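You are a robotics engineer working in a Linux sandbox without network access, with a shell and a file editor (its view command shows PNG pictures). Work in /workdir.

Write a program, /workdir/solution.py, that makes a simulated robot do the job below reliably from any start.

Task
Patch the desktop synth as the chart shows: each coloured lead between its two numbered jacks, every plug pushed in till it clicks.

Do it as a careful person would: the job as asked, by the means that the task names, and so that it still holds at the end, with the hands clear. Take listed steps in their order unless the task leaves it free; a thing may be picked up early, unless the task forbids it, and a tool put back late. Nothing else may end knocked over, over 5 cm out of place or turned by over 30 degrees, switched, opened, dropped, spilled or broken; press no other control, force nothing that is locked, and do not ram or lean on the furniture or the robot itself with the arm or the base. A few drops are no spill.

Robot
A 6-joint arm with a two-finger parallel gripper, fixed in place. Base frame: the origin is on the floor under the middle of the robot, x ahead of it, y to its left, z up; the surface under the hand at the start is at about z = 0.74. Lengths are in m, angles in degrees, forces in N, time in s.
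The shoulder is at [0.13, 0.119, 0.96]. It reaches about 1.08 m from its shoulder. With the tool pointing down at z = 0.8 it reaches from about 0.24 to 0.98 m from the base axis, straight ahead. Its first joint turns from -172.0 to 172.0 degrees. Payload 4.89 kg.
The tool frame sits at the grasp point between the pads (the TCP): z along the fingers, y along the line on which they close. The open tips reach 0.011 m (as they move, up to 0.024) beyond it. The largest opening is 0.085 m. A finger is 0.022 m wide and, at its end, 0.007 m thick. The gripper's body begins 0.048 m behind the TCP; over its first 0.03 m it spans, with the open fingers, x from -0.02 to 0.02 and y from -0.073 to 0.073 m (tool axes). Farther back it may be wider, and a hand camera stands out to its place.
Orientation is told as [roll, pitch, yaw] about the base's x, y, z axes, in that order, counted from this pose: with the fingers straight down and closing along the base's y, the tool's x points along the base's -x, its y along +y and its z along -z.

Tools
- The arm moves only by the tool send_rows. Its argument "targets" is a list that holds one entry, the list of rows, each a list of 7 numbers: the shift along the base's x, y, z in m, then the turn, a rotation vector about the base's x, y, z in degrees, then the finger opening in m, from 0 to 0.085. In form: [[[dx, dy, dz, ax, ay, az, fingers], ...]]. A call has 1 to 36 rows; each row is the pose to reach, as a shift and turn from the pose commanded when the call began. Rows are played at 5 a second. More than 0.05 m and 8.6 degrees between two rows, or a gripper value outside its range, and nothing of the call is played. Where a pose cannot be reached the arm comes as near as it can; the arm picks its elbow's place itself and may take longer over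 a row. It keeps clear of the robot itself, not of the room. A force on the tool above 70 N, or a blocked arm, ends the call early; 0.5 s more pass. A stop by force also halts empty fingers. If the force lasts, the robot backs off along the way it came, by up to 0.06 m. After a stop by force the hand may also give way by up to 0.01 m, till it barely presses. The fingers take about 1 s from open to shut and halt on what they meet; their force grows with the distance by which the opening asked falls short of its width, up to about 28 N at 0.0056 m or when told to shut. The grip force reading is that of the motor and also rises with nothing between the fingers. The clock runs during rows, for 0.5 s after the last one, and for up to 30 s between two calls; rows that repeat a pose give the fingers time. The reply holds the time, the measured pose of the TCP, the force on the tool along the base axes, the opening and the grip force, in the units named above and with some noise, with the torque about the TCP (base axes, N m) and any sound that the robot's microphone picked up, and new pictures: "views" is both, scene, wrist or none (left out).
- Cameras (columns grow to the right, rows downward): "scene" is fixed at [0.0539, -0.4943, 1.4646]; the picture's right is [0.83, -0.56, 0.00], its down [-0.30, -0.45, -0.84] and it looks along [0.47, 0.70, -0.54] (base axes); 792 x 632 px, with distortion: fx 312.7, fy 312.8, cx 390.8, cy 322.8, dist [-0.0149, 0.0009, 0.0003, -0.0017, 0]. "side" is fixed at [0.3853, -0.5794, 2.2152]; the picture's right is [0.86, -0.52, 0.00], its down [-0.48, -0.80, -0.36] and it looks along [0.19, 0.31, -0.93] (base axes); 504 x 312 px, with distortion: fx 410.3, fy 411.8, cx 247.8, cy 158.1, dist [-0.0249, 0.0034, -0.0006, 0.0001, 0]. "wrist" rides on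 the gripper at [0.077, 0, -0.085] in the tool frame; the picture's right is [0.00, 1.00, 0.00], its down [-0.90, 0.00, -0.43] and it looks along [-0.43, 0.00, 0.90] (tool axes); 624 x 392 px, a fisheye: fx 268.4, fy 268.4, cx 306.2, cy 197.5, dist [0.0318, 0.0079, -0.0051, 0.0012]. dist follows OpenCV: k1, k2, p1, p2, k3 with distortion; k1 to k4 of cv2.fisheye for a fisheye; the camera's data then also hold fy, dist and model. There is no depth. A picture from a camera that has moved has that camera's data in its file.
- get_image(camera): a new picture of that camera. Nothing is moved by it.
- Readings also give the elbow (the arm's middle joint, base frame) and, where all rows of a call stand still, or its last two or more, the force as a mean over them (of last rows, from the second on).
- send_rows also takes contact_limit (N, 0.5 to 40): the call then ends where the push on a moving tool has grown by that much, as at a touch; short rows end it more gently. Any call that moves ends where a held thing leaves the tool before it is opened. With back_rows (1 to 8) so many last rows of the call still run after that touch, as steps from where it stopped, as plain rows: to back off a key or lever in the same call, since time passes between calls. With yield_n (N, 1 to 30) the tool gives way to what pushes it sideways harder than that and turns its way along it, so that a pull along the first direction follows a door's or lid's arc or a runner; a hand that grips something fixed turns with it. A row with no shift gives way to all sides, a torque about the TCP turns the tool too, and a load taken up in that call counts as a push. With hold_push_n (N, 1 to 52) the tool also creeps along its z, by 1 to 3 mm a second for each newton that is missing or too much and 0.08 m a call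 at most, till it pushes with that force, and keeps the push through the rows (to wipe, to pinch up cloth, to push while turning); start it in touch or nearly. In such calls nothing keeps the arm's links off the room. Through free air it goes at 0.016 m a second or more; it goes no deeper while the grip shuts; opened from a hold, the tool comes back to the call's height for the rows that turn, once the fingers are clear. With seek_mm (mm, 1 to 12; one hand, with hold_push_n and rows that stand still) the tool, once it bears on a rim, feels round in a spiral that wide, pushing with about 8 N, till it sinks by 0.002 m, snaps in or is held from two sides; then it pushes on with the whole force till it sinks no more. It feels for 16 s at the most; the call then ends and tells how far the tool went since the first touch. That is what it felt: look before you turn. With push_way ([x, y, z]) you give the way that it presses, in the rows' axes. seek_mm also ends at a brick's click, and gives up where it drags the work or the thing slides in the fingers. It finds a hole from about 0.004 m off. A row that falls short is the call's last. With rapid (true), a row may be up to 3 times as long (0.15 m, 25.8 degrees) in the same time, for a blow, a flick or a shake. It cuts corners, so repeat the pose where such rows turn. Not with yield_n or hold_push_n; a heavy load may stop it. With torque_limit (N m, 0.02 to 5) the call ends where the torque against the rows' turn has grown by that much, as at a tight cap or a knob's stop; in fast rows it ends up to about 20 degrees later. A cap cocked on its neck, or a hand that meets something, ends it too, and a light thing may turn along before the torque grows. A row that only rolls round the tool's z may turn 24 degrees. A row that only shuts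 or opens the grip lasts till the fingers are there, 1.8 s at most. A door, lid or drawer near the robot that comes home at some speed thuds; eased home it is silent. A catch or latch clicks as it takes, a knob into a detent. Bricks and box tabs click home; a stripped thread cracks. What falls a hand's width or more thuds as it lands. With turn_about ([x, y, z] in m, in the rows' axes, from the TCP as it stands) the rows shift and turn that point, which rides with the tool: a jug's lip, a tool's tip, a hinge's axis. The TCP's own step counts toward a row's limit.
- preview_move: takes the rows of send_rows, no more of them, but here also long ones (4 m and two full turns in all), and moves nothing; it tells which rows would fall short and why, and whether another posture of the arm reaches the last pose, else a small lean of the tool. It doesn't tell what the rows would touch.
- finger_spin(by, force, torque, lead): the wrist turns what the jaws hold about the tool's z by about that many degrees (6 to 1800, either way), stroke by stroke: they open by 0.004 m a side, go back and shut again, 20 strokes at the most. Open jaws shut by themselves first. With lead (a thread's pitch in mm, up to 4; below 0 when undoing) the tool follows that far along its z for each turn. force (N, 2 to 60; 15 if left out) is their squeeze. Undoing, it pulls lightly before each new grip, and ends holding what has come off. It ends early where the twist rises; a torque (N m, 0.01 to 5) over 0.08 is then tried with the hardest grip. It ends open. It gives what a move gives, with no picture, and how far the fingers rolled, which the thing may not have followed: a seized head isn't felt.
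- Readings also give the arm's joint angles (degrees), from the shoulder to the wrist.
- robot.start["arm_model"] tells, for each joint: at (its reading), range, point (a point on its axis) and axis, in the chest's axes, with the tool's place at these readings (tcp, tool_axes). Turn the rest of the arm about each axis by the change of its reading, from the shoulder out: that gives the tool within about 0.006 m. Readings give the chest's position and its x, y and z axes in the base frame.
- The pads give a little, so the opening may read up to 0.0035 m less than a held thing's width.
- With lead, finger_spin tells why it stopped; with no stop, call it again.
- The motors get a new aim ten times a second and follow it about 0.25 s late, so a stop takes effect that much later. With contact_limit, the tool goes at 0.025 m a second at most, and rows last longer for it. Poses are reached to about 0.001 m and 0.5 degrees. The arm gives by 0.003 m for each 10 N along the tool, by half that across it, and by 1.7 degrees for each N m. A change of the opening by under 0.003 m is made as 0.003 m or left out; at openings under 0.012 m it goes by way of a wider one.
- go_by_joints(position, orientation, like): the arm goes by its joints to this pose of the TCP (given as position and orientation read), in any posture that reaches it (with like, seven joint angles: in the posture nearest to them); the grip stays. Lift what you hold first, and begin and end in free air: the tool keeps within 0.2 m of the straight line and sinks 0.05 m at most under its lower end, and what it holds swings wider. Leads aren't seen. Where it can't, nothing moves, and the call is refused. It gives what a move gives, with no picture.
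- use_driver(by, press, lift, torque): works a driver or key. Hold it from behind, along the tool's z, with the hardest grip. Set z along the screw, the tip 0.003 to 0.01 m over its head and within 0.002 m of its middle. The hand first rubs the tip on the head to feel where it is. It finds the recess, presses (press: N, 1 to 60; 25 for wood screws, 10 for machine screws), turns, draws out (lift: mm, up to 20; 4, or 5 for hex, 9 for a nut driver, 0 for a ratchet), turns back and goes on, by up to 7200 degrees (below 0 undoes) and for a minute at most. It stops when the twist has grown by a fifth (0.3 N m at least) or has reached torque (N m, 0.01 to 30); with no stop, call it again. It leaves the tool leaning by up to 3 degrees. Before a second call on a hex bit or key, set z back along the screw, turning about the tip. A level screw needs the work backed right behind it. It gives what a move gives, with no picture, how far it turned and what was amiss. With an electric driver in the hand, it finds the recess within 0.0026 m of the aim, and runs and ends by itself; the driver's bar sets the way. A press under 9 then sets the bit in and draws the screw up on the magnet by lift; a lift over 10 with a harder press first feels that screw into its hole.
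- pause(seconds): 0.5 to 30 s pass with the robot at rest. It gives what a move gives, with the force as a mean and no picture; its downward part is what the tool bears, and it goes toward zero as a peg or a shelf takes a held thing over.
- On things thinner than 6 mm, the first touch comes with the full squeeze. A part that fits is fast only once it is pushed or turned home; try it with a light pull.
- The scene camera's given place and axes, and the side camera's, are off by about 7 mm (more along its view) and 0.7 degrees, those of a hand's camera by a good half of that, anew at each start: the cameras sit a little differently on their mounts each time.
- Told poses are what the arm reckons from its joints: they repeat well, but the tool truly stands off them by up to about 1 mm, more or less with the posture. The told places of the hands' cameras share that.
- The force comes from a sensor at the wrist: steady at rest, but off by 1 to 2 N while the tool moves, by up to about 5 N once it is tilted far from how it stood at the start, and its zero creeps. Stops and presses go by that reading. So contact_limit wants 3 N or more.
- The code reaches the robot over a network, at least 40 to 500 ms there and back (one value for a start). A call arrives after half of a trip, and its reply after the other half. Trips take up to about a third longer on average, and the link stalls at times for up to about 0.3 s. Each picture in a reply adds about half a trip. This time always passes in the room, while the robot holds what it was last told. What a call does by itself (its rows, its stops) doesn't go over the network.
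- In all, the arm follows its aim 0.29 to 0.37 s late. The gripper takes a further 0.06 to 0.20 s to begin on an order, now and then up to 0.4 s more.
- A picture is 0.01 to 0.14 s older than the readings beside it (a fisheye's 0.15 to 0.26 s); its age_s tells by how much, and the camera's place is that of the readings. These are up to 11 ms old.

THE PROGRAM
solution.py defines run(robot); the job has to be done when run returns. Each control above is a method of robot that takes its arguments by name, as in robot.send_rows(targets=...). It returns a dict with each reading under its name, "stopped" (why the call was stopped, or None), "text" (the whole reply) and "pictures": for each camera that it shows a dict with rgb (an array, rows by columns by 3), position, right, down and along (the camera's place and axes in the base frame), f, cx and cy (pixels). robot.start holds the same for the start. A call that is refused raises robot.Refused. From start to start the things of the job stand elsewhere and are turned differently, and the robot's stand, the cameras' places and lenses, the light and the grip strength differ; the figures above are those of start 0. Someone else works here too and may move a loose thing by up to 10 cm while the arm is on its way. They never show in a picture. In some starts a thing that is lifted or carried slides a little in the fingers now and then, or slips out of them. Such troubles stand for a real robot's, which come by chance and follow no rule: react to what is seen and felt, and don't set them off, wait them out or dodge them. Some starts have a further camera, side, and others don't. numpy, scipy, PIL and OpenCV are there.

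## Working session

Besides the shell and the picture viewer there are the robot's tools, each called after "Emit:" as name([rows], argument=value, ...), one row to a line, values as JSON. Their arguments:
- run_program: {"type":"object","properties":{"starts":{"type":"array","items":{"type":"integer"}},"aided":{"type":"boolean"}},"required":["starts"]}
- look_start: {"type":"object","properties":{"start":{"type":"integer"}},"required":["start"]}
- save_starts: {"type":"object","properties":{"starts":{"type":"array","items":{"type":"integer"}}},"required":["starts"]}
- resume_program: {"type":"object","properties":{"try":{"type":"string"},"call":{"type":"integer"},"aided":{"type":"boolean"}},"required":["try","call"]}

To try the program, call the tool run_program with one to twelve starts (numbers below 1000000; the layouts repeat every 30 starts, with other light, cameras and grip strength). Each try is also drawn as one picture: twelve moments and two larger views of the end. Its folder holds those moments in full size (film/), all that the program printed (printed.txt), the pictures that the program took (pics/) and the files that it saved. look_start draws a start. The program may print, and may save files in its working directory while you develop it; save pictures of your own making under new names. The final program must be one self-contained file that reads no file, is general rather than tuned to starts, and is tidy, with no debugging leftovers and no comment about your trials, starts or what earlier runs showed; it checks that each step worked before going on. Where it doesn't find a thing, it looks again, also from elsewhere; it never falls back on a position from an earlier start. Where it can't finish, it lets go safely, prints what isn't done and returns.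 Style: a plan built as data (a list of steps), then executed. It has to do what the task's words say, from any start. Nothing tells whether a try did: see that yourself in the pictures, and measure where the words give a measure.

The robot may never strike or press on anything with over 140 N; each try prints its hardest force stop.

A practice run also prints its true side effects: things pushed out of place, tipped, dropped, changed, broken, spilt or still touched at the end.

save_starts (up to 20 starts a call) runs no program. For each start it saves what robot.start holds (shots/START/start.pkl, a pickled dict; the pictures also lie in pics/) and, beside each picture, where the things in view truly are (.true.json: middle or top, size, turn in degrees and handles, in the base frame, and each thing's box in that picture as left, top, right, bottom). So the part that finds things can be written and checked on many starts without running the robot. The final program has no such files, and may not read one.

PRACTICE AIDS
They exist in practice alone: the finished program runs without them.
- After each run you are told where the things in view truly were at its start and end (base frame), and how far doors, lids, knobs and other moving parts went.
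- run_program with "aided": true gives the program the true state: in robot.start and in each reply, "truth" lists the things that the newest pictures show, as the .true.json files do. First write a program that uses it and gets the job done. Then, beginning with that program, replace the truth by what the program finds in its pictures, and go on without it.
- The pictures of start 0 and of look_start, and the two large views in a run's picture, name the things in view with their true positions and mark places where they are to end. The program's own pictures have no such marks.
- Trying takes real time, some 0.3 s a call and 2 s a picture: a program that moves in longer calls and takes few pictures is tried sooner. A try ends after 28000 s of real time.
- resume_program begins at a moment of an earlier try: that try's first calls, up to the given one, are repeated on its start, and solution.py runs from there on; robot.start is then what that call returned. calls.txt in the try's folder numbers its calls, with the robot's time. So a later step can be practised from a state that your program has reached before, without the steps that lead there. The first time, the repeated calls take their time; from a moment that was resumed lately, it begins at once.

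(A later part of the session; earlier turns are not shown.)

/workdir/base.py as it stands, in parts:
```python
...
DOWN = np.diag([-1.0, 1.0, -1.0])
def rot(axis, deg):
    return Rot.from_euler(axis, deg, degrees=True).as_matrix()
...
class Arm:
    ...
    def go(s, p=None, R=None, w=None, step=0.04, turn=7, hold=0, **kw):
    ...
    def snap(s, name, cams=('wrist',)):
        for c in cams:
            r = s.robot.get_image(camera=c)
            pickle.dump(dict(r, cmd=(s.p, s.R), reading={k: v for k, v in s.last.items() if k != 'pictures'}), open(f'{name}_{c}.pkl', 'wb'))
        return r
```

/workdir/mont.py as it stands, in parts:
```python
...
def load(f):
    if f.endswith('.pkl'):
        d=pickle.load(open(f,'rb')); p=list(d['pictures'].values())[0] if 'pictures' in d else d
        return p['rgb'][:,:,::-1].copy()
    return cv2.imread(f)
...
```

View /workdir/v/a.png

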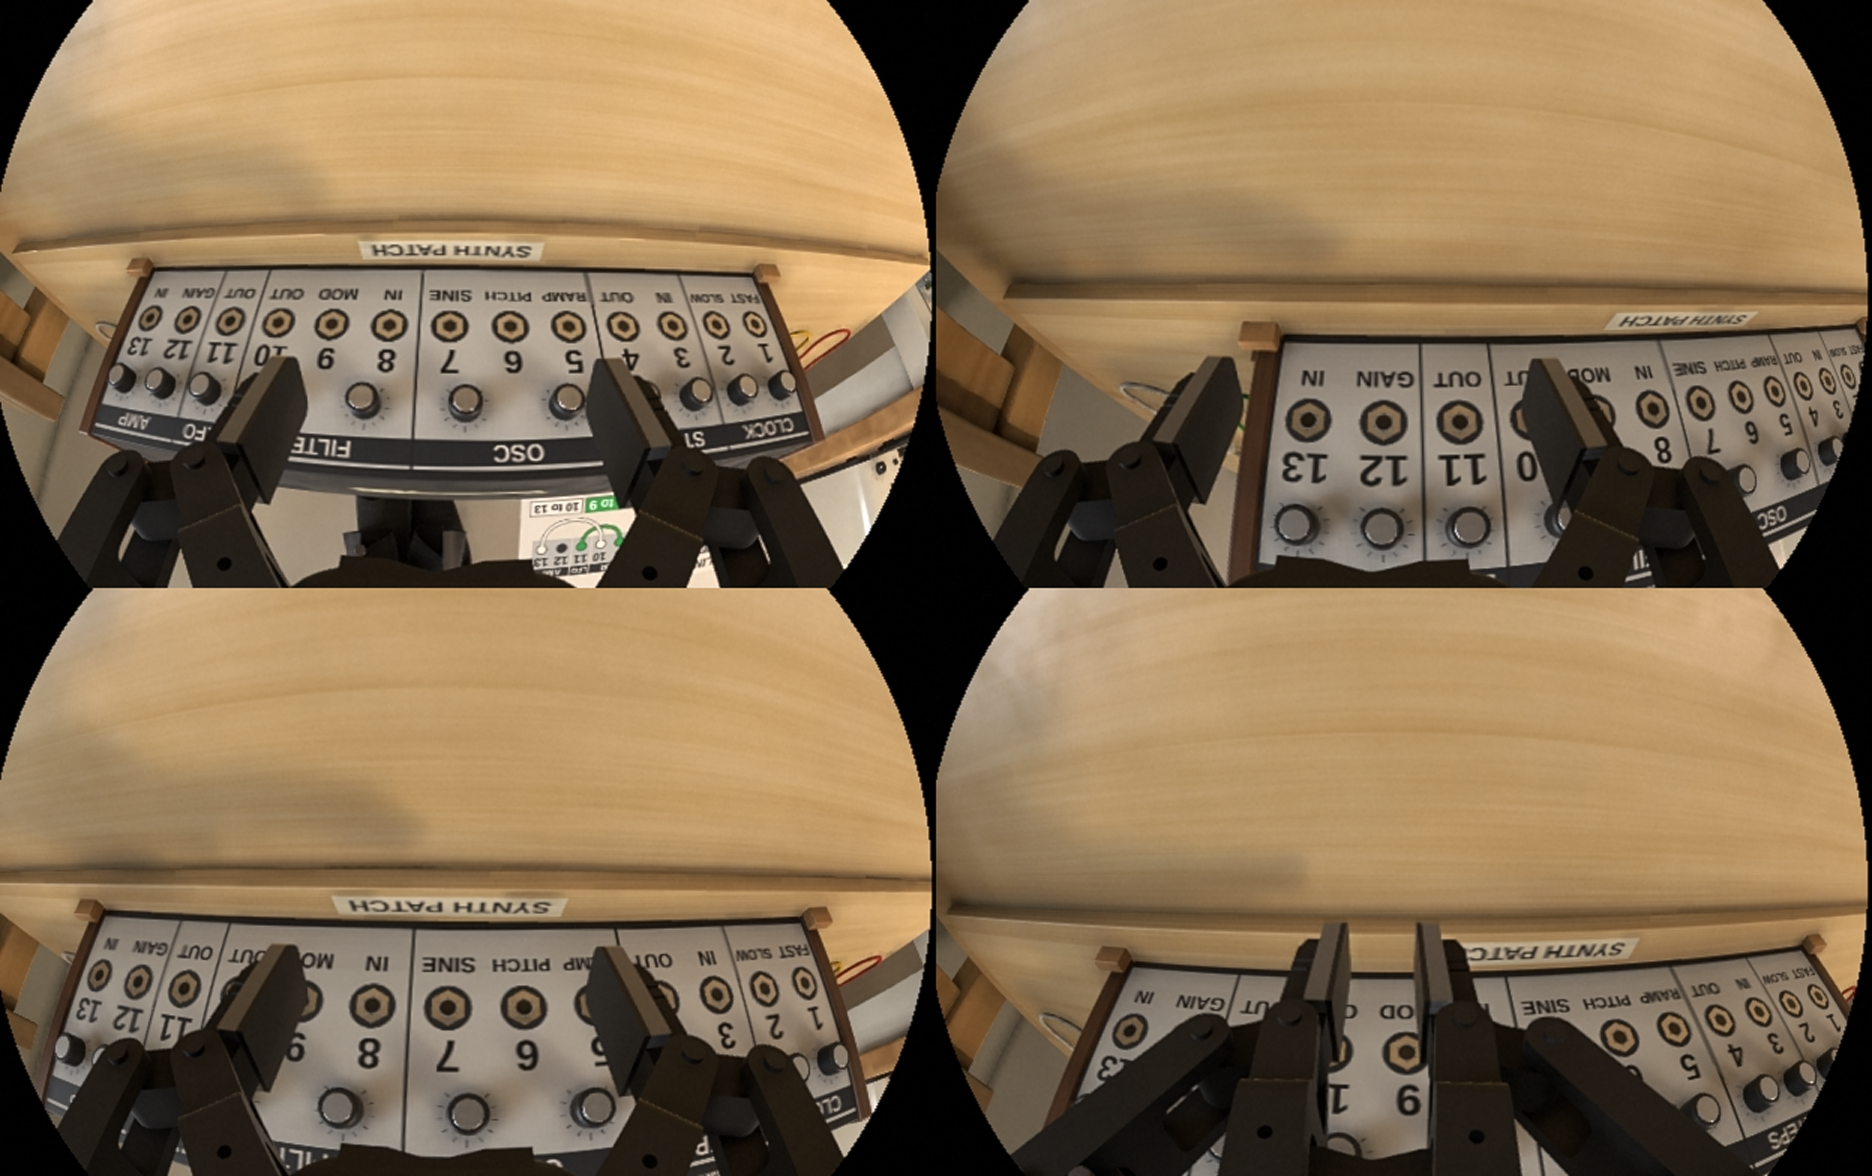

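View /workdir/v/b.png

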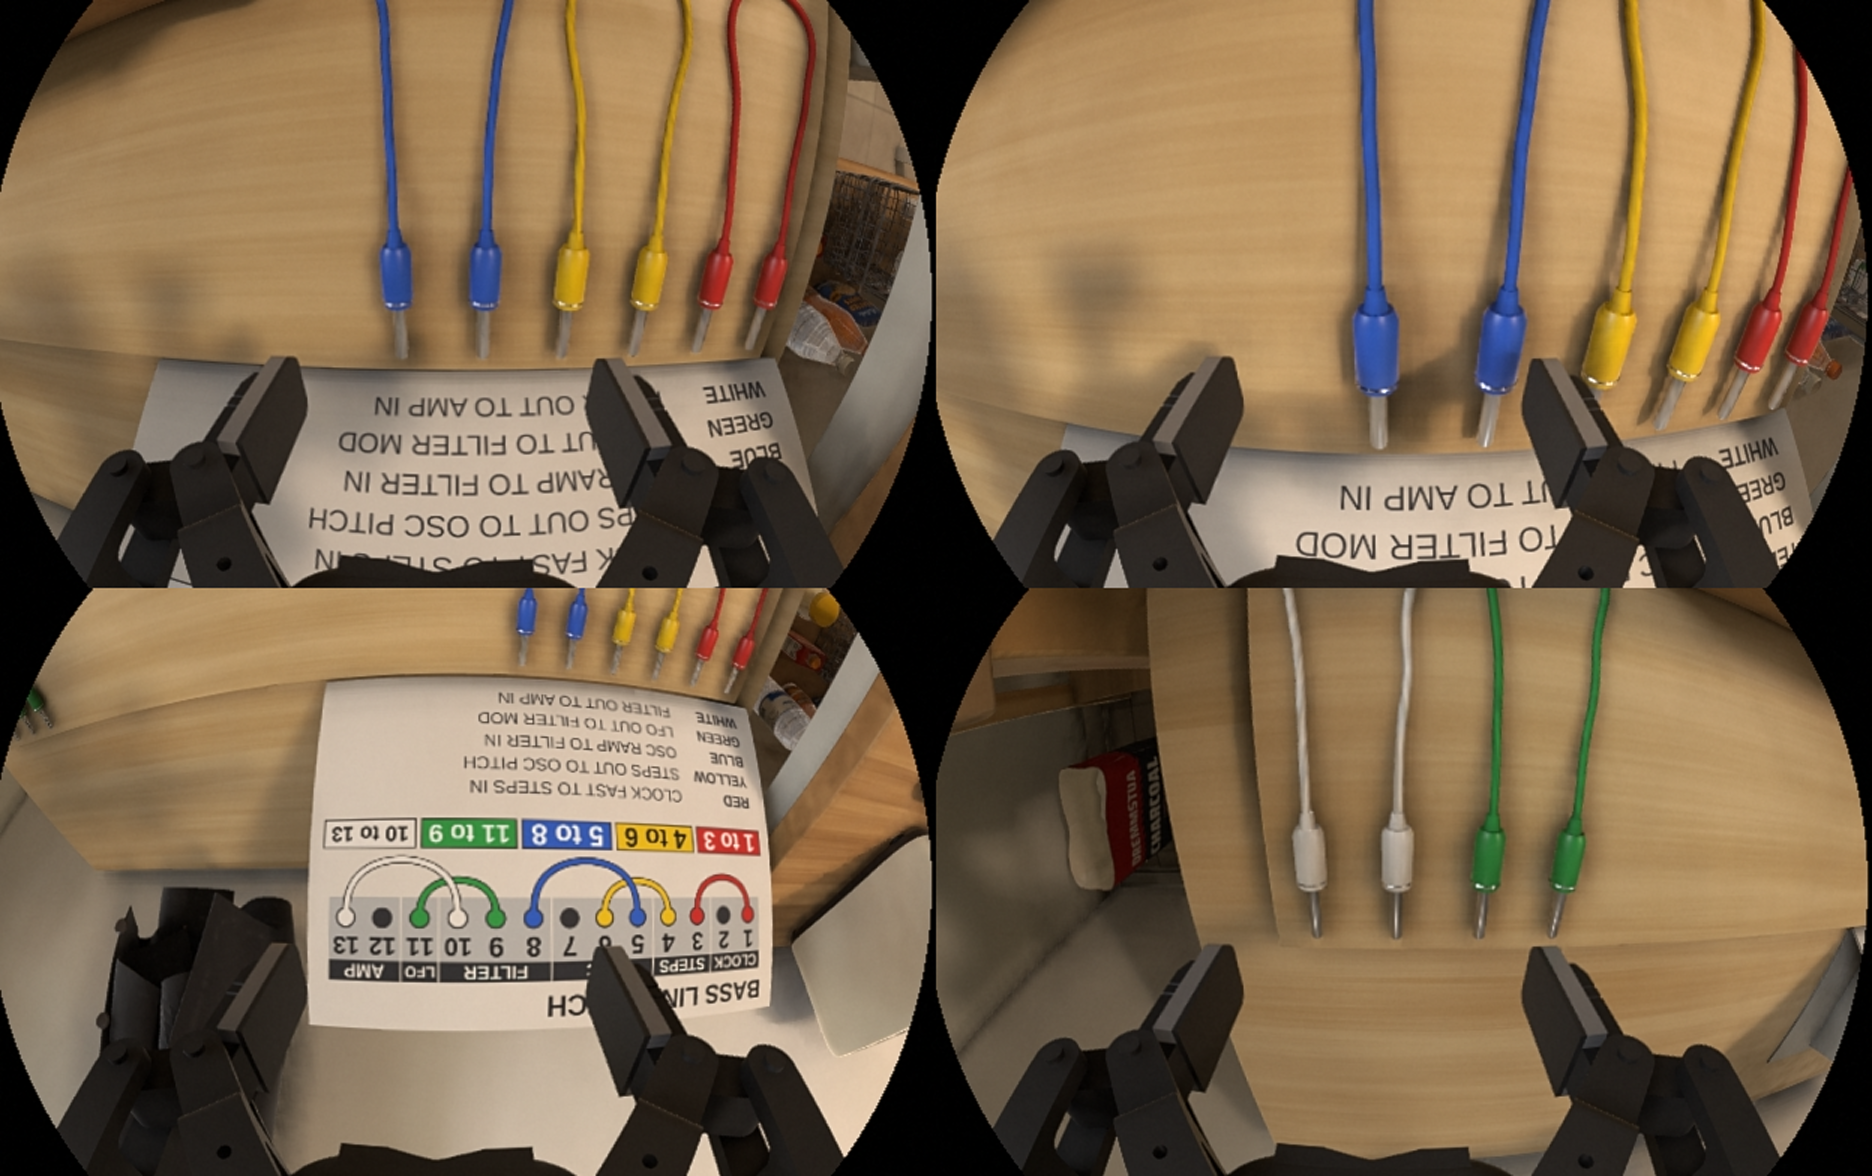

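View /workdir/v/c.png

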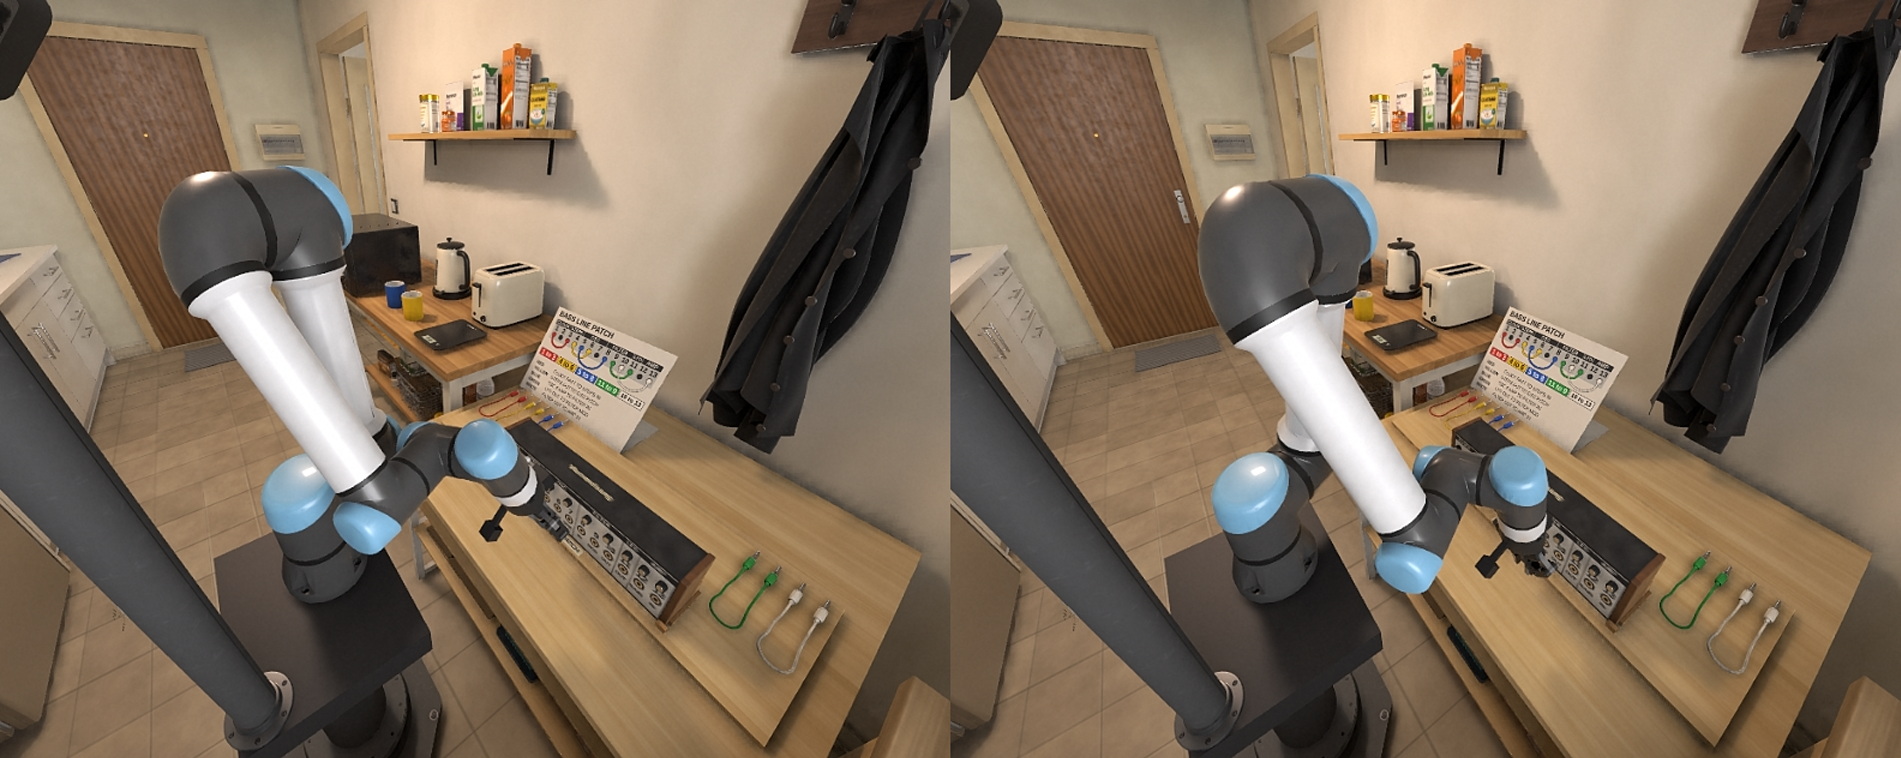

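```bash
cd /workdir; cat > cam.py <<'E'
import numpy as np, cv2, pickle
def project(pic, P):
    P=np.asarray(P,float); d=P-pic['position']
    x,y,z=d@pic['right'],d@pic['down'],d@pic['along']
    k=pic['dist']
    if pic['model']=='fisheye':
        r=np.hypot(x,y)+1e-12; t=np.arctan2(r,z); t2=t*t
        s=t*(1+t2*(k[0]+t2*(k[1]+t2*(k[2]+t2*k[3]))))/r
        u,v=x*s,y*s
    else:
        x,y=x/z,y/z; r2=x*x+y*y; s=1+r2*(k[0]+r2*(k[1]+r2*k[4]))
        u=x*s+2*k[2]*x*y+k[3]*(r2+2*x*x); v=y*s+k[2]*(r2+2*y*y)+2*k[3]*x*y
    return np.stack([pic['cx']+pic['f']*u,pic['cy']+pic['fy']*v],-1)
def rays(pic,uv):
    uv=np.asarray(uv,float); u=(uv[...,0]-pic['cx'])/pic['f']; v=(uv[...,1]-pic['cy'])/pic['fy']
    k=pic['dist']; r=np.hypot(u,v)+1e-12; t=r.copy()
    for _ in range(10):
        t2=t*t; t=r/(1+t2*(k[0]+t2*(k[1]+t2*(k[2]+t2*k[3]))))
    s=np.sin(t)/r
    return (u*s)[...,None]*pic['right']+(v*s)[...,None]*pic['down']+np.cos(t)[...,None]*pic['along']
def flat(pic,o,a,b,ra,rb,res):
    A,B=np.meshgrid(np.arange(ra[0],ra[1],res),np.arange(rb[0],rb[1],res))
    P=np.asarray(o,float)+A[...,None]*np.asarray(a,float)+B[...,None]*np.asarray(b,float)
    m=project(pic,P).astype(np.float32)
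    return cv2.remap(pic['rgb'],m[...,0],m[...,1],cv2.INTER_CUBIC)
def tri(pics,uvs):
    A=np.zeros((3,3));b=np.zeros(3)
    for p,uv in zip(pics,uvs):
        d=rays(p,uv); M=np.eye(3)-np.outer(d,d); A+=M; b+=M@p['position']
    X=np.linalg.solve(A,b); return X,[np.round(project(p,X)-uv,1) for p,uv in zip(pics,uvs)]
def L(f):
    d=pickle.load(open(f,'rb')); return list(d['pictures'].values())[0]
E
python3 -c "
from cam import *
np.set_printoptions(precision=4,suppress=True)
R='runs/004_start0/'
a,b0,b1,c=[L(R+n+'_wrist.pkl') for n in ['a','b0','b1','c']]
f=lambda x,y:((x%936+.5)/1.5-.5,(y%588+.5)/1.5-.5)
print('j8',tri([a,b0,b1],[f(389,326),f(1653,410),f(372,1005)]))
print('j7',tri([a,b0,b1,c],[f(450,327),f(1700,403),f(447,1007),f(1617,1035)]))
print('j13',tri([a,b0,b1,c],[f(150,318),f(1308,420),f(99,975),f(1129,1030)]))
print('j12',tri([a,b0,b1],[f(187,320),f(1383,422),f(139,981)]))
print('j1',tri([a,b1,c],[f(754,324),f(804,983),f(1818,996)]))
print('k13',tri([a,b0,b1],[f(118,378),f(1293,524),f(64,1049)]))
print('k7',tri([a,b1],[f(464,403),f(467,1113)]))
print('k8',tri([a,b0,b1],[f(362,401),f(1746,479),f(339,1110)]))
e,ff,g=[L(R+n+'_wrist.pkl') for n in 'efg']
print('tip',tri([e,ff,g],[f(402,357),f(1379,447),f(522,665)]))
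print('collar',tri([e,ff,g],[f(398,305),f(1377,388),f(525,632)]))
print('chart13',g['position'])
im=flat(ff,[0,0,.762],[1,0,0],[0,-1,0],(.72,.82),(-.14,-.06),.0001); cv2.imwrite('v/a.png',im[:,:,::-1])
im=flat(b0,[0.501,0,0],[0,-1,0],[0,0,-1],(.3,.44),(-.89,-.75),.00015); cv2.imwrite('v/b.png',im[:,:,::-1])
"
```

```text
j8 (array([ 0.5059, -0.2302,  0.8006]), [array([0.1, 0.1]), array([-0. , -0.7]), array([-0.2,  0.7])])
j7 (array([ 0.4928, -0.1925,  0.8064]), [array([ 3.8, -2.1]), array([15.9,  0.1]), array([5.2, 3.7]), array([-28.4,   1.9])])
j13 (array([ 0.5038, -0.3996,  0.8014]), [array([0. , 0.5]), array([-0.2,  0.5]), array([0.1, 0.8]), array([ 0.2, -2. ])])
j12 (array([ 0.5047, -0.3662,  0.8005]), [array([ 0.4, -0.2]), array([-0.2, -0.3]), array([-0.4,  0.5])])
j1 (array([0.5076, 0.008 , 0.8004]), [array([0.4, 0.5]), array([-0.2,  0.5]), array([-0.3, -0.9])])
k13 (array([ 0.4961, -0.4005,  0.8484]), [array([-0.2, -0.8]), array([-0.3,  1.5]), array([ 0.7, -0.1])])
k7 (array([ 0.5018, -0.1877,  0.8468]), [array([0.5, 0. ]), array([-0.6, -0. ])])
k8 (array([ 0.4617, -0.2278,  0.8528]), [array([  3.5, -12.8]), array([-2.8,  8.6]), array([-0.3,  6.6])])
tip (array([0.7931, 0.0726, 0.7702]), [array([-0.5, -1. ]), array([-0.8, -0.4]), array([0.6, 0.8])])
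collar (array([0.7642, 0.0727, 0.7708]), [array([-0.8, -1.2]), array([-1.1, -1.2]), array([0.9, 1.2])])
chart13 [0.6508 0.0217 1.0843]
```

View /workdir/v/a.png

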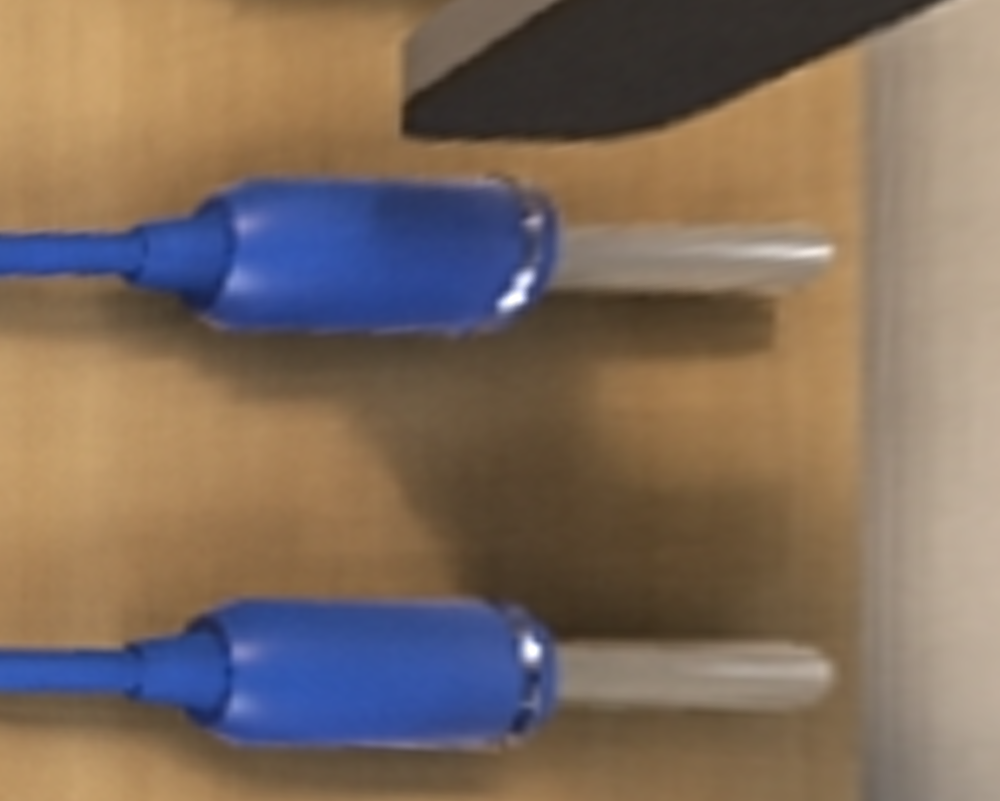

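View /workdir/v/b.png

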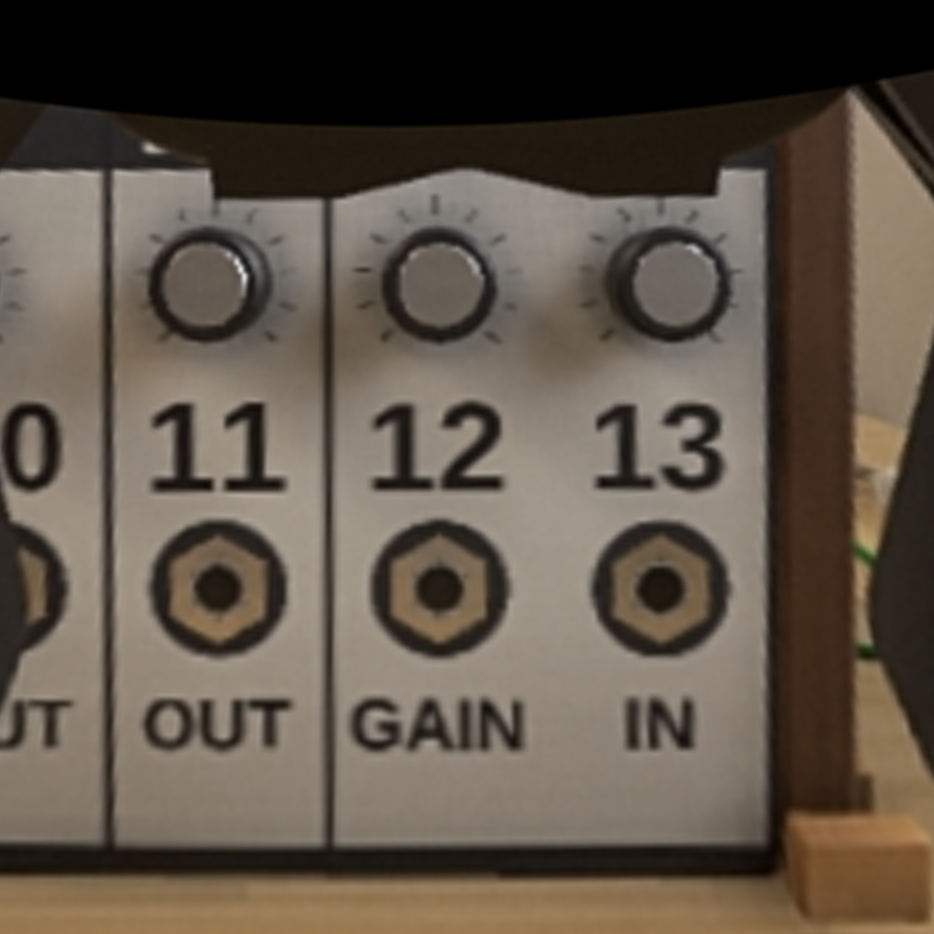

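```bash
cd /workdir; cat base.py > solution.py; cat >> solution.py <<'E'
def prev(a, poses):
    rows=[[*map(float,np.array(p)-a.p), *map(float,Rot.from_matrix(R@a.R.T).as_rotvec(degrees=True)), 0.02] for p,R in poses]
    return a.robot.preview_move(targets=[rows])
def run(robot):
    a = Arm(robot)
    a.go([0.5,0,1.0], DOWN, 0.02)
    r=prev(a,[([0.5,0,0.817],rot('y',-15)@DOWN)]); print(r)
    r=prev(a,[([x,0,0.817],rot('y',-15)@DOWN) for x in np.arange(0.5,0.28,-0.01)]); print(r)
    for z in (0.817,0.765,0.9):
      for roll in (0,-15,15,-30,30):
        for t in (0,10,15,20,25):
          if z!=0.817 and roll: continue
          r=prev(a,[([x,0.0,z],rot('x',roll)@rot('y',-t)@DOWN) for x in np.arange(0.5,0.2,-0.01)]); print(z,roll,t,r['text'][:150].replace('\n',' '))
E
```

```text
(no output)
```

Emit:
run_program(starts=[0])

```text
start 0: the program ran to its end; ended at 12 s after 38 calls; force stops 0; side effects: none; picture: runs/005_start0/film.png
truly, at the start (base frame, m): red synth lead middle [0.666, 0.258, 0.758]; red synth plug middle [0.769, 0.278, 0.762], turned -90.0 degrees; red synth plug middle [0.769, 0.238, 0.762], turned -90.0 degrees; yellow synth lead middle [0.666, 0.178, 0.758]; yellow synth plug middle [0.769, 0.198, 0.762], turned -90.0 degrees; yellow synth plug middle [0.769, 0.158, 0.762], turned -90.0 degrees; blue synth lead middle [0.666, 0.099, 0.758]; blue synth plug middle [0.769, 0.118, 0.762], turned -90.0 degrees; blue synth plug middle [0.769, 0.078, 0.762], turned -90.0 degrees; green synth lead middle [0.665, -0.474, 0.758]; green synth plug middle [0.769, -0.454, 0.762], turned -90.0 degrees; green synth plug middle [0.769, -0.494, 0.762], turned -90.0 degrees; white synth lead middle [0.665, -0.556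, 0.758]; white synth plug middle [0.769, -0.536, 0.762], turned -90.0 degrees; white synth plug middle [0.769, -0.576, 0.762], turned -90.0 degrees; desktop synth middle [0.55, -0.19, 0.821], turned -90.0 degrees
truly, at the end (base frame, m): red synth lead middle [0.666, 0.258, 0.758]; red synth plug middle [0.769, 0.278, 0.762], turned -90.0 degrees; red synth plug middle [0.769, 0.238, 0.762], turned -90.0 degrees; yellow synth lead middle [0.666, 0.178, 0.758]; yellow synth plug middle [0.769, 0.198, 0.762], turned -90.0 degrees; yellow synth plug middle [0.769, 0.158, 0.762], turned -90.0 degrees; blue synth lead middle [0.666, 0.099, 0.758]; blue synth plug middle [0.769, 0.118, 0.762], turned -90.0 degrees; blue synth plug middle [0.769, 0.078, 0.762], turned -90.0 degrees; green synth lead middle [0.665, -0.474, 0.758]; green synth plug middle [0.769, -0.454, 0.762], turned -90.0 degrees; green synth plug middle [0.769, -0.494, 0.762], turned -90.0 degrees; white synth lead middle [0.665, -0.556, 0.758]; white synth plug middle [0.769, -0.536, 0.762], turned -90.0 degrees; white synth plug middle [0.769, -0.576, 0.762], turned -90.0 degrees; desktop synth middle [0.55, -0.19, 0.821], turned -90.0 degrees
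 24, 25, 26, 27, 28, 29, 30 (row 11: the arm would meet the robot's body; sho
0.817 30 0 would fall short: row 26, 27, 28, 29, 30 (row 26: the arm would meet the robot's body; short by 0.012 m and 0.0 degrees; no clear posture reaches the 
0.817 30 10 would fall short: row 20, 21, 22, 23, 24, 25, 26, 27, 28, 29, 30 (row 20: the arm would meet the robot's body; short by 0.005 m and 0.0 degrees; no cl
0.817 30 15 would fall short: row 17, 18, 19, 20, 21, 22, 23, 24, 25, 26, 27, 28, 29, 30 (row 17: the arm would meet the robot's body; short by 0.01 m and 0.0 deg
0.817 30 20 would fall short: row 13, 14, 15, 16, 17, 18, 19, 20, 21, 22, 23, 24, 25, 26, 27, 28, 29, 30 (row 13: the arm would meet the robot's body; short by 0.
0.817 30 25 would fall short: row 11, 12, 13, 14, 15, 16, 17, 18, 19, 20, 21, 22, 23, 24, 25, 26, 27, 28, 29, 30 (row 11: the arm would meet the robot's body; sho
0.765 0 0 would fall short: row 18, 19, 20, 21, 22, 23, 24, 25, 26, 27, 28, 29, 30 (row 18: the arm would meet the robot's body; short by 0.005 m and 0.0 degree
0.765 0 10 would fall short: row 14, 15, 16, 17, 18, 19, 20, 21, 22, 23, 24, 25, 26, 27, 28, 29, 30 (row 14: the arm would meet the robot's body; short by 0.013 
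0.765 0 15 would fall short: row 11, 12, 13, 14, 15, 16, 17, 18, 19, 20, 21, 22, 23, 24, 25, 26, 27, 28, 29, 30 (row 11: the arm would meet the robot's body; sho
0.765 0 20 would fall short: row 9, 10, 11, 12, 13, 14, 15, 16, 17, 18, 19, 20, 21, 22, 23, 24, 25, 26, 27, 28, 29, 30 (row 9: the arm would meet the robot's bod
0.765 0 25 would fall short: row 8, 9, 10, 11, 12, 13, 14, 15, 16, 17, 18, 19, 20, 21, 22, 23, 24, 25, 26, 27, 28, 29, 30 (row 8: the arm would meet the robot's 
0.9 0 0 would fall short: row 27, 28, 29, 30 (row 27: the arm would meet the robot's body; short by 0.011 m and 0.0 degrees; no clear posture reaches the last
0.9 0 10 would fall short: row 23, 24, 25, 26, 27, 28, 29, 30 (row 23: the arm would meet the robot's body; short by 0.01 m and 0.0 degrees; no clear posture r
0.9 0 15 would fall short: row 21, 22, 23, 24, 25, 26, 27, 28, 29, 30 (row 21: the arm would meet the robot's body; short by 0.009 m and 0.0 degrees; no clear 
0.9 0 20 would fall short: row 16, 17, 18, 19, 20, 21, 22, 23, 24, 25, 26, 27, 28, 29, 30 (row 16: the arm would meet the robot's body; short by 0.005 m and 0.
0.9 0 25 would fall short: row 13, 14, 15, 16, 17, 18, 19, 20, 21, 22, 23, 24, 25, 26, 27, 28, 29, 30 (row 13: the arm would meet the robot's body; short by 0.
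```

```bash
cd /workdir; cat $(ls -d runs/*|tail -1)/printed.txt | cut -c1-1500
```

```text
{'stopped': None, 'text': 'every row is in reach', 'every row is in reach': '', 'pictures': {}}
{'stopped': None, 'text': "would fall short: row 13, 14, 15, 16, 17, 18, 19, 20, 21, 22 (row 13: the arm would meet the robot's body; short by 0.008 m and 0.0 degrees; no clear posture reaches the last pose from here; it does with the tool turned by [-14.0, 0.0, -4.0] degrees about the base axes)", 'would fall short': "row 13, 14, 15, 16, 17, 18, 19, 20, 21, 22 (row 13: the arm would meet the robot's body; short by 0.008 m and 0.0 degrees; no clear posture reaches the last pose from here; it does with the tool turned by [-14.0, 0.0, -4.0] degrees about the base axes)", 'pictures': {}}
0.817 0 0 would fall short: row 20, 21, 22, 23, 24, 25, 26, 27, 28, 29, 30 (row 20: the arm would meet the robot's body; short by 0.005 m and 0.0 degrees; no cl
0.817 0 10 would fall short: row 15, 16, 17, 18, 19, 20, 21, 22, 23, 24, 25, 26, 27, 28, 29, 30 (row 15: the arm would meet the robot's body; short by 0.004 m an
0.817 0 15 would fall short: row 13, 14, 15, 16, 17, 18, 19, 20, 21, 22, 23, 24, 25, 26, 27, 28, 29, 30 (row 13: the arm would meet the robot's body; short by 0.
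0.817 0 20 would fall short: row 10, 11, 12, 13, 14, 15, 16, 17, 18, 19, 20, 21, 22, 23, 24, 25, 26, 27, 28, 29, 30 (row 10: the arm would meet the robot's body;
0.817 0 25 would fall short: row 8, 9, 10, 11, 12, 13, 14, 15, 16, 17, 18, 19, 20, 21, 22, 23, 24, 25, 26, 27, 28, 29, 30 (row 8: the arm would meet the robot's 
0.817 -15 0 would fall short: row 20, 21, 22, 23, 24, 25, 26, 27, 28, 29, 30 (row 20: the arm would meet the robot's body; short by 0.005 m and 0.0 degrees; no cl
0.817 -15 10 would fall short: row 16, 17, 18, 19, 20, 21, 22, 23, 24, 25, 26, 27, 28, 29, 30 (row 16: the arm would meet the robot's body; short by 0.012 m and 0.
0.817 -15 15 would fall short: row 13, 14, 15, 16, 17, 18, 19, 20, 21, 22, 23, 24, 25, 26, 27, 28, 29, 30 (row 13: the arm would meet the robot's body; short by 0.
0.817 -15 20 would fall short: row 11, 12, 13, 14, 15, 16, 17, 18, 19, 20, 21, 22, 23, 24, 25, 26, 27, 28, 29, 30 (row 11: the arm would meet the robot's body; sho
0.817 -15 25 would fall short: row 9, 10, 11, 12, 13, 14, 15, 16, 17, 18, 19, 20, 21, 22, 23, 24, 25, 26, 27, 28, 29, 30 (row 9: the arm would meet the robot's bod
0.817 15 0 would fall short: row 22, 23, 24, 25, 26, 27, 28, 29, 30 (row 22: the arm would meet the robot's body; short by 0.005 m and 0.0 degrees; no clear post
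0.817 15 10 would fall short: row 16, 17, 18, 19, 20, 21, 22, 23, 24, 25, 26, 27, 28, 29, 30 (row 16: the arm would meet the robot's body; short by 0.004 m and 0.
0.817 15 15 would fall short: row 14, 15, 16, 17, 18, 19, 20, 21, 22, 23, 24, 25, 26, 27, 28, 29, 30 (row 14: the arm would meet the robot's body; short by 0.01 m
0.817 15 20 would fall short: row 11, 12, 13, 14, 15, 16, 17, 18, 19, 20, 21, 22, 23, 24, 25, 26, 27, 28, 29, 30 (row 11: the arm would meet the robot's body; sho
0.817 15 25 would fall short: row 9, 10, 11, 12, 13, 14, 15, 16, 17, 18, 19, 20, 21, 22, 23, 24, 25, 26, 27, 28, 29, 30 (row 9: the arm would meet the robot's bod
0.817 -30 0 would fall short: row 22, 23, 24, 25, 26, 27, 28, 29, 30 (row 22: the arm would meet the robot's body; short by 0.011 m and 0.0 degrees; no clear post
0.817 -30 10 would fall short: row 17, 18, 19, 20, 21, 22, 23, 24, 25, 26, 27, 28, 29, 30 (row 17: the arm would meet the robot's body; short by 0.011 m and 0.0 de
0.817 -30 15 would fall short: row 14, 15, 16, 17, 18, 19, 20, 21, 22, 23, 24, 25, 26, 27, 28, 29, 30 (row 14: the arm would meet the robot's body; short by 0.006 
0.817 -30 20 would fall short: row 12, 13, 14, 15, 16, 17, 18, 19, 20, 21, 22, 23, 24, 25, 26, 27, 28, 29, 30 (row 12: the arm would meet the robot's body; short b
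0.817 -30 25 would fall short: row 11, 12, 13, 14, 15, 16, 17, 18, 19, 20, 21, 22, 23, 24, 25, 26, 27, 28, 29, 30 (row 11: the arm would meet the robot's body; sho
0.817 30 0 would fall short: row 26, 27, 28, 29, 30 (row 26: the arm would meet the robot's body; short by 0.012 m and 0.0 degrees; no clear posture reaches the 
0.817 30 10 would fall short: row 20, 21, 22, 23, 24, 25, 26, 27, 28, 29, 30 (row 20: the arm would meet the robot's body; short by 0.005 m and 0.0 degrees; no cl
0.817 30 15 would fall short: row 17, 18, 19, 20, 21, 22, 23, 24, 25, 26, 27, 28, 29, 30 (row 17: the arm would meet the robot's body; short by 0.01 m and 0.0 deg
0.817 30 20 would fall short: row 13, 14, 15, 16, 17, 18, 19, 20, 21, 22, 23, 24, 25, 26, 27, 28, 29, 30 (row 13: the arm would meet the robot's body; short by 0.
0.817 30 25 would fall short: row 11, 12, 13, 14, 15, 16, 17, 18, 19, 20, 21, 22, 23, 24, 25, 26, 27, 28, 29, 30 (row 11: the arm would meet the robot's body; sho
0.765 0 0 would fall short: row 18, 19, 20, 21, 22, 23, 24, 25, 26, 27, 28, 29, 30 (row 18: the arm would meet the robot's body; short by 0.005 m and 0.0 degree
0.765 0 10 would fall short: row 14, 15, 16, 17, 18, 19, 20, 21, 22, 23, 24, 25, 26, 27, 28, 29, 30 (row 14: the arm would meet the robot's body; short by 0.013 
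0.765 0 15 would fall short: row 11, 12, 13, 14, 15, 16, 17, 18, 19, 20, 21, 22, 23, 24, 25, 26, 27, 28, 29, 30 (row 11: the arm would meet the robot's body; sho
0.765 0 20 would fall short: row 9, 10, 11, 12, 13, 14, 15, 16, 17, 18, 19, 20, 21, 22, 23, 24, 25, 26, 27, 28, 29, 30 (row 9: the arm would meet the robot's bod
0.765 0 25 would fall short: row 8, 9, 10, 11, 12, 13, 14, 15, 16, 17, 18, 19, 20, 21, 22, 23, 24, 25, 26, 27, 28, 29, 30 (row 8: the arm would meet the robot's 
0.9 0 0 would fall short: row 27, 28, 29, 30 (row 27: the arm would meet the robot's body; short by 0.011 m and 0.0 degrees; no clear posture reaches the last
0.9 0 10 would fall short: row 23, 24, 25, 26, 27, 28, 29, 30 (row 23: the arm would meet the robot's body; short by 0.01 m and 0.0 degrees; no clear posture r
0.9 0 15 would fall short: row 21, 22, 23, 24, 25, 26, 27, 28, 29, 30 (row 21: the arm would meet the robot's body; short by 0.009 m and 0.0 degrees; no clear 
0.9 0 20 would fall short: row 16, 17, 18, 19, 20, 21, 22, 23, 24, 25, 26, 27, 28, 29, 30 (row 16: the arm would meet the robot's body; short by 0.005 m and 0.
0.9 0 25 would fall short: row 13, 14, 15, 16, 17, 18, 19, 20, 21, 22, 23, 24, 25, 26, 27, 28, 29, 30 (row 13: the arm would meet the robot's body; short by 0.
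```

```bash
cd /workdir; cat base.py > solution.py; cat >> solution.py <<'E'
def show(r,tag=''):
    t=r['text'].split('\n'); print(tag,' | '.join(l for l in t if not l.startswith(('joint','elbow','chest'))))
def tr(r,c):
    for t in r.get('truth',[]):
        if c in t['name']: print('   ',t)
def run(robot):
    a = Arm(robot)
    R=rot('y',-10)@DOWN; z=R[:,2]
    G=lambda p: np.array(p)-0.019*z
    a.go([0.70,0.238,1.0], R, 0.026)
    show(a.go(G([0.751,0.238,0.80]),hold=2))
    a.snap('a')
    show(a.go(G([0.751,0.238,0.768]),hold=3))
    show(a.go(G([0.751,0.238,0.756]),step=0.001,contact_limit=4))
    show(a.go(a.p+[0,0,0.001],hold=3))
    show(a.go(w=0.0,hold=3))
    tr(a.snap('b'),'red')
    show(a.go(a.p+[0,0,0.05],step=0.02,hold=2))
    tr(a.snap('c'),'red')
    show(a.go([0.65,0.238,0.95],step=0.02,hold=2))
    tr(a.snap('d',('wrist','scene','side')),'red')
    show(a.go([0.55,0.2,1.15],step=0.02,hold=2))
    tr(a.snap('e',('wrist','scene','side')),'red')
    show(a.go([0.42,0.14,1.15],step=0.02,hold=2))
    tr(a.snap('f',('wrist','scene','side')),'red')
    show(a.go([0.42,0.14,1.05],step=0.02,hold=2))
    tr(a.snap('g',('wrist','scene','side')),'red')
    show(a.go([0.42,0.014,0.86],step=0.02,hold=2))
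    tr(a.snap('h',('wrist','scene','side')),'red')
    show(a.go(G([0.44,0.014,0.80]),step=0.02,hold=2))
    tr(a.snap('i',('wrist','scene','side')),'red')
    show(a.go(a.p+[0.03,0,0],step=0.002,contact_limit=4))
    show(a.go(hold=3))
    tr(a.snap('j'),'red')
    show(a.go(hold=5,hold_push_n=20,seek_mm=4,push_way=[1,0,0]))
    show(a.go(hold=3))
    tr(a.snap('k',('wrist','scene')),'red')
E
```

```text
(no output)
```

Emit:
run_program(starts=[0], aided=true)

```text
start 0: the program ran to its end; ended at 59 s after 41 calls; force stops 0; side effects: ds red b is still touched; picture: runs/006_start0/film.png
truly, at the start (base frame, m): red synth lead middle [0.666, 0.258, 0.758]; red synth plug middle [0.769, 0.278, 0.762], turned -90.0 degrees; red synth plug middle [0.769, 0.238, 0.762], turned -90.0 degrees; yellow synth lead middle [0.666, 0.178, 0.758]; yellow synth plug middle [0.769, 0.198, 0.762], turned -90.0 degrees; yellow synth plug middle [0.769, 0.158, 0.762], turned -90.0 degrees; blue synth lead middle [0.666, 0.099, 0.758]; blue synth plug middle [0.769, 0.118, 0.762], turned -90.0 degrees; blue synth plug middle [0.769, 0.078, 0.762], turned -90.0 degrees; green synth lead middle [0.665, -0.474, 0.758]; green synth plug middle [0.769, -0.454, 0.762], turned -90.0 degrees; green synth plug middle [0.769, -0.494, 0.762], turned -90.0 degrees; white synth lead middle [0.665, -0.556, 0.758]; white synth plug middle [0.769, -0.536, 0.762], turned -90.0 degrees; white synth plug middle [0.769, -0.576, 0.762], turned -90.0 degrees; desktop synth middle [0.55, -0.19, 0.821], turned -90.0 degrees
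truly, at the end (base frame, m): red synth lead middle [0.379, 0.024, 0.759]; red synth plug middle [0.371, 0.149, 0.746], turned -19.0 degrees; red synth plug middle [0.509, 0.014, 0.8], turned -90.0 degrees; yellow synth lead middle [0.666, 0.178, 0.758]; yellow synth plug middle [0.769, 0.198, 0.762], turned -90.0 degrees; yellow synth plug middle [0.769, 0.158, 0.762], turned -90.0 degrees; blue synth lead middle [0.666, 0.099, 0.758]; blue synth plug middle [0.769, 0.118, 0.762], turned -90.0 degrees; blue synth plug middle [0.769, 0.078, 0.762], turned -90.0 degrees; green synth lead middle [0.665, -0.474, 0.758]; green synth plug middle [0.769, -0.454, 0.762], turned -90.0 degrees; green synth plug middle [0.769, -0.494, 0.762], turned -90.0 degrees; white synth lead middle [0.665, -0.556, 0.758]; white synth plug middle [0.769, -0.536, 0.762], turned -90.0 degrees; white synth plug middle [0.769, -0.576, 0.762], turned -90.0 degrees; desktop synth middle [0.55, -0.19, 0.821], turned -90.0 degrees
truly, parts that move: kitchen scale tare button slides from 0 (shut) to 2 (open) mm: -0 at the start, -0 to -0 on the way, -0 at the end
ar along as the tool got
 t: 48.5 | position: [0.4593, 0.0143, 0.8181] | orientation: [-0.1, -9.8, 0.1] | wrist_force: [-1.4, 1.5, -1.3] | mean force: [-1.16, 1.58, -1.36] | wrist_torque: [-0.19, -0.11, -0.04] | width: 0.0136 | grasp_force: 28.4
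    {'name': 'red synth lead', 'centre': [0.355, 0.027, 0.757], 'corners': [[0.356, 0.12, 0.746], [0.306, 0.016, 0.741], [0.341, -0.019, 0.751], [0.449, 0.014, 0.799]], 'top_z': 0.799}
    {'name': 'red synth plug', 'centre': [0.371, 0.147, 0.746], 'size': [0.014, 0.014, 0.066], 'yaw': -29.0, 'tilt': 90, 'foot_top_z': [0.737, 0.756]}
    {'name': 'red synth plug', 'centre': [0.48, 0.014, 0.8], 'size': [0.014, 0.014, 0.066], 'yaw': -89.0, 'tilt': 93, 'foot_top_z': [0.79, 0.81]}
STOP t: 56.2
position: [0.4898, 0.0142, 0.8192]
orientation: [-0.6, -6.6, -0.1]
wrist_force: [-0.9, 0.2, -2.4]
mean force: [-7.33, 0.71, -0.69]
wrist_torque: [-0.07, -0.03, -0.03]
width: 0.0132
grasp_force: 27.6
joint angles: [-17.1, 9.4, 0.0, 138.2, 154.1, 88.6, -16.8]
elbow: [0.128, -0.014, 1.3791]
joints allow a turn about the tool's z of: [190.0, -150.0]
the tool went since the first touch: [0.0203, 0.0004, 0.0012]
chest position: [0.0001, 0.0, 0.9599]
chest axes: [[1.0, 0.0, 0.0], [0.0, 1.0, 0.0], [0.0, 0.0, 1.0]]
heard: snap
stopped in row 6: it sank and bears again, or is held from two sides; the commanded pose is now the measured one
 t: 56.2 | position: [0.4898, 0.0142, 0.8192] | orientation: [-0.6, -6.6, -0.1] | wrist_force: [-0.9, 0.2, -2.4] | mean force: [-7.33, 0.71, -0.69] | wrist_torque: [-0.07, -0.03, -0.03] | width: 0.0132 | grasp_force: 27.6 | the tool went since the first touch: [0.0203, 0.0004, 0.0012] | heard: snap | stopped in row 6: it sank and bears again, or is held from two sides; the commanded pose is now the measured one
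 t: 57.9 | position: [0.4898, 0.0142, 0.8192] | orientation: [-0.6, -6.6, -0.1] | wrist_force: [-0.5, 0.8, -1.4] | mean force: [-0.74, 0.64, -1.31] | wrist_torque: [-0.09, -0.07, -0.02] | width: 0.0132 | grasp_force: 27.5
    {'name': 'red synth lead', 'centre': [0.379, 0.024, 0.759], 'corners': [[0.361, 0.119, 0.746], [0.332, 0.012, 0.742], [0.372, -0.023, 0.754], [0.478, 0.014, 0.801]], 'top_z': 0.801}
    {'name': 'red synth plug', 'centre': [0.371, 0.149, 0.746], 'size': [0.014, 0.014, 0.066], 'yaw': -19.0, 'tilt': 90, 'foot_top_z': [0.737, 0.756]}
    {'name': 'red synth plug', 'centre': [0.509, 0.014, 0.8], 'size': [0.014, 0.014, 0.066], 'yaw': -90.0, 'tilt': 89, 'foot_top_z': [0.791, 0.81]}
```

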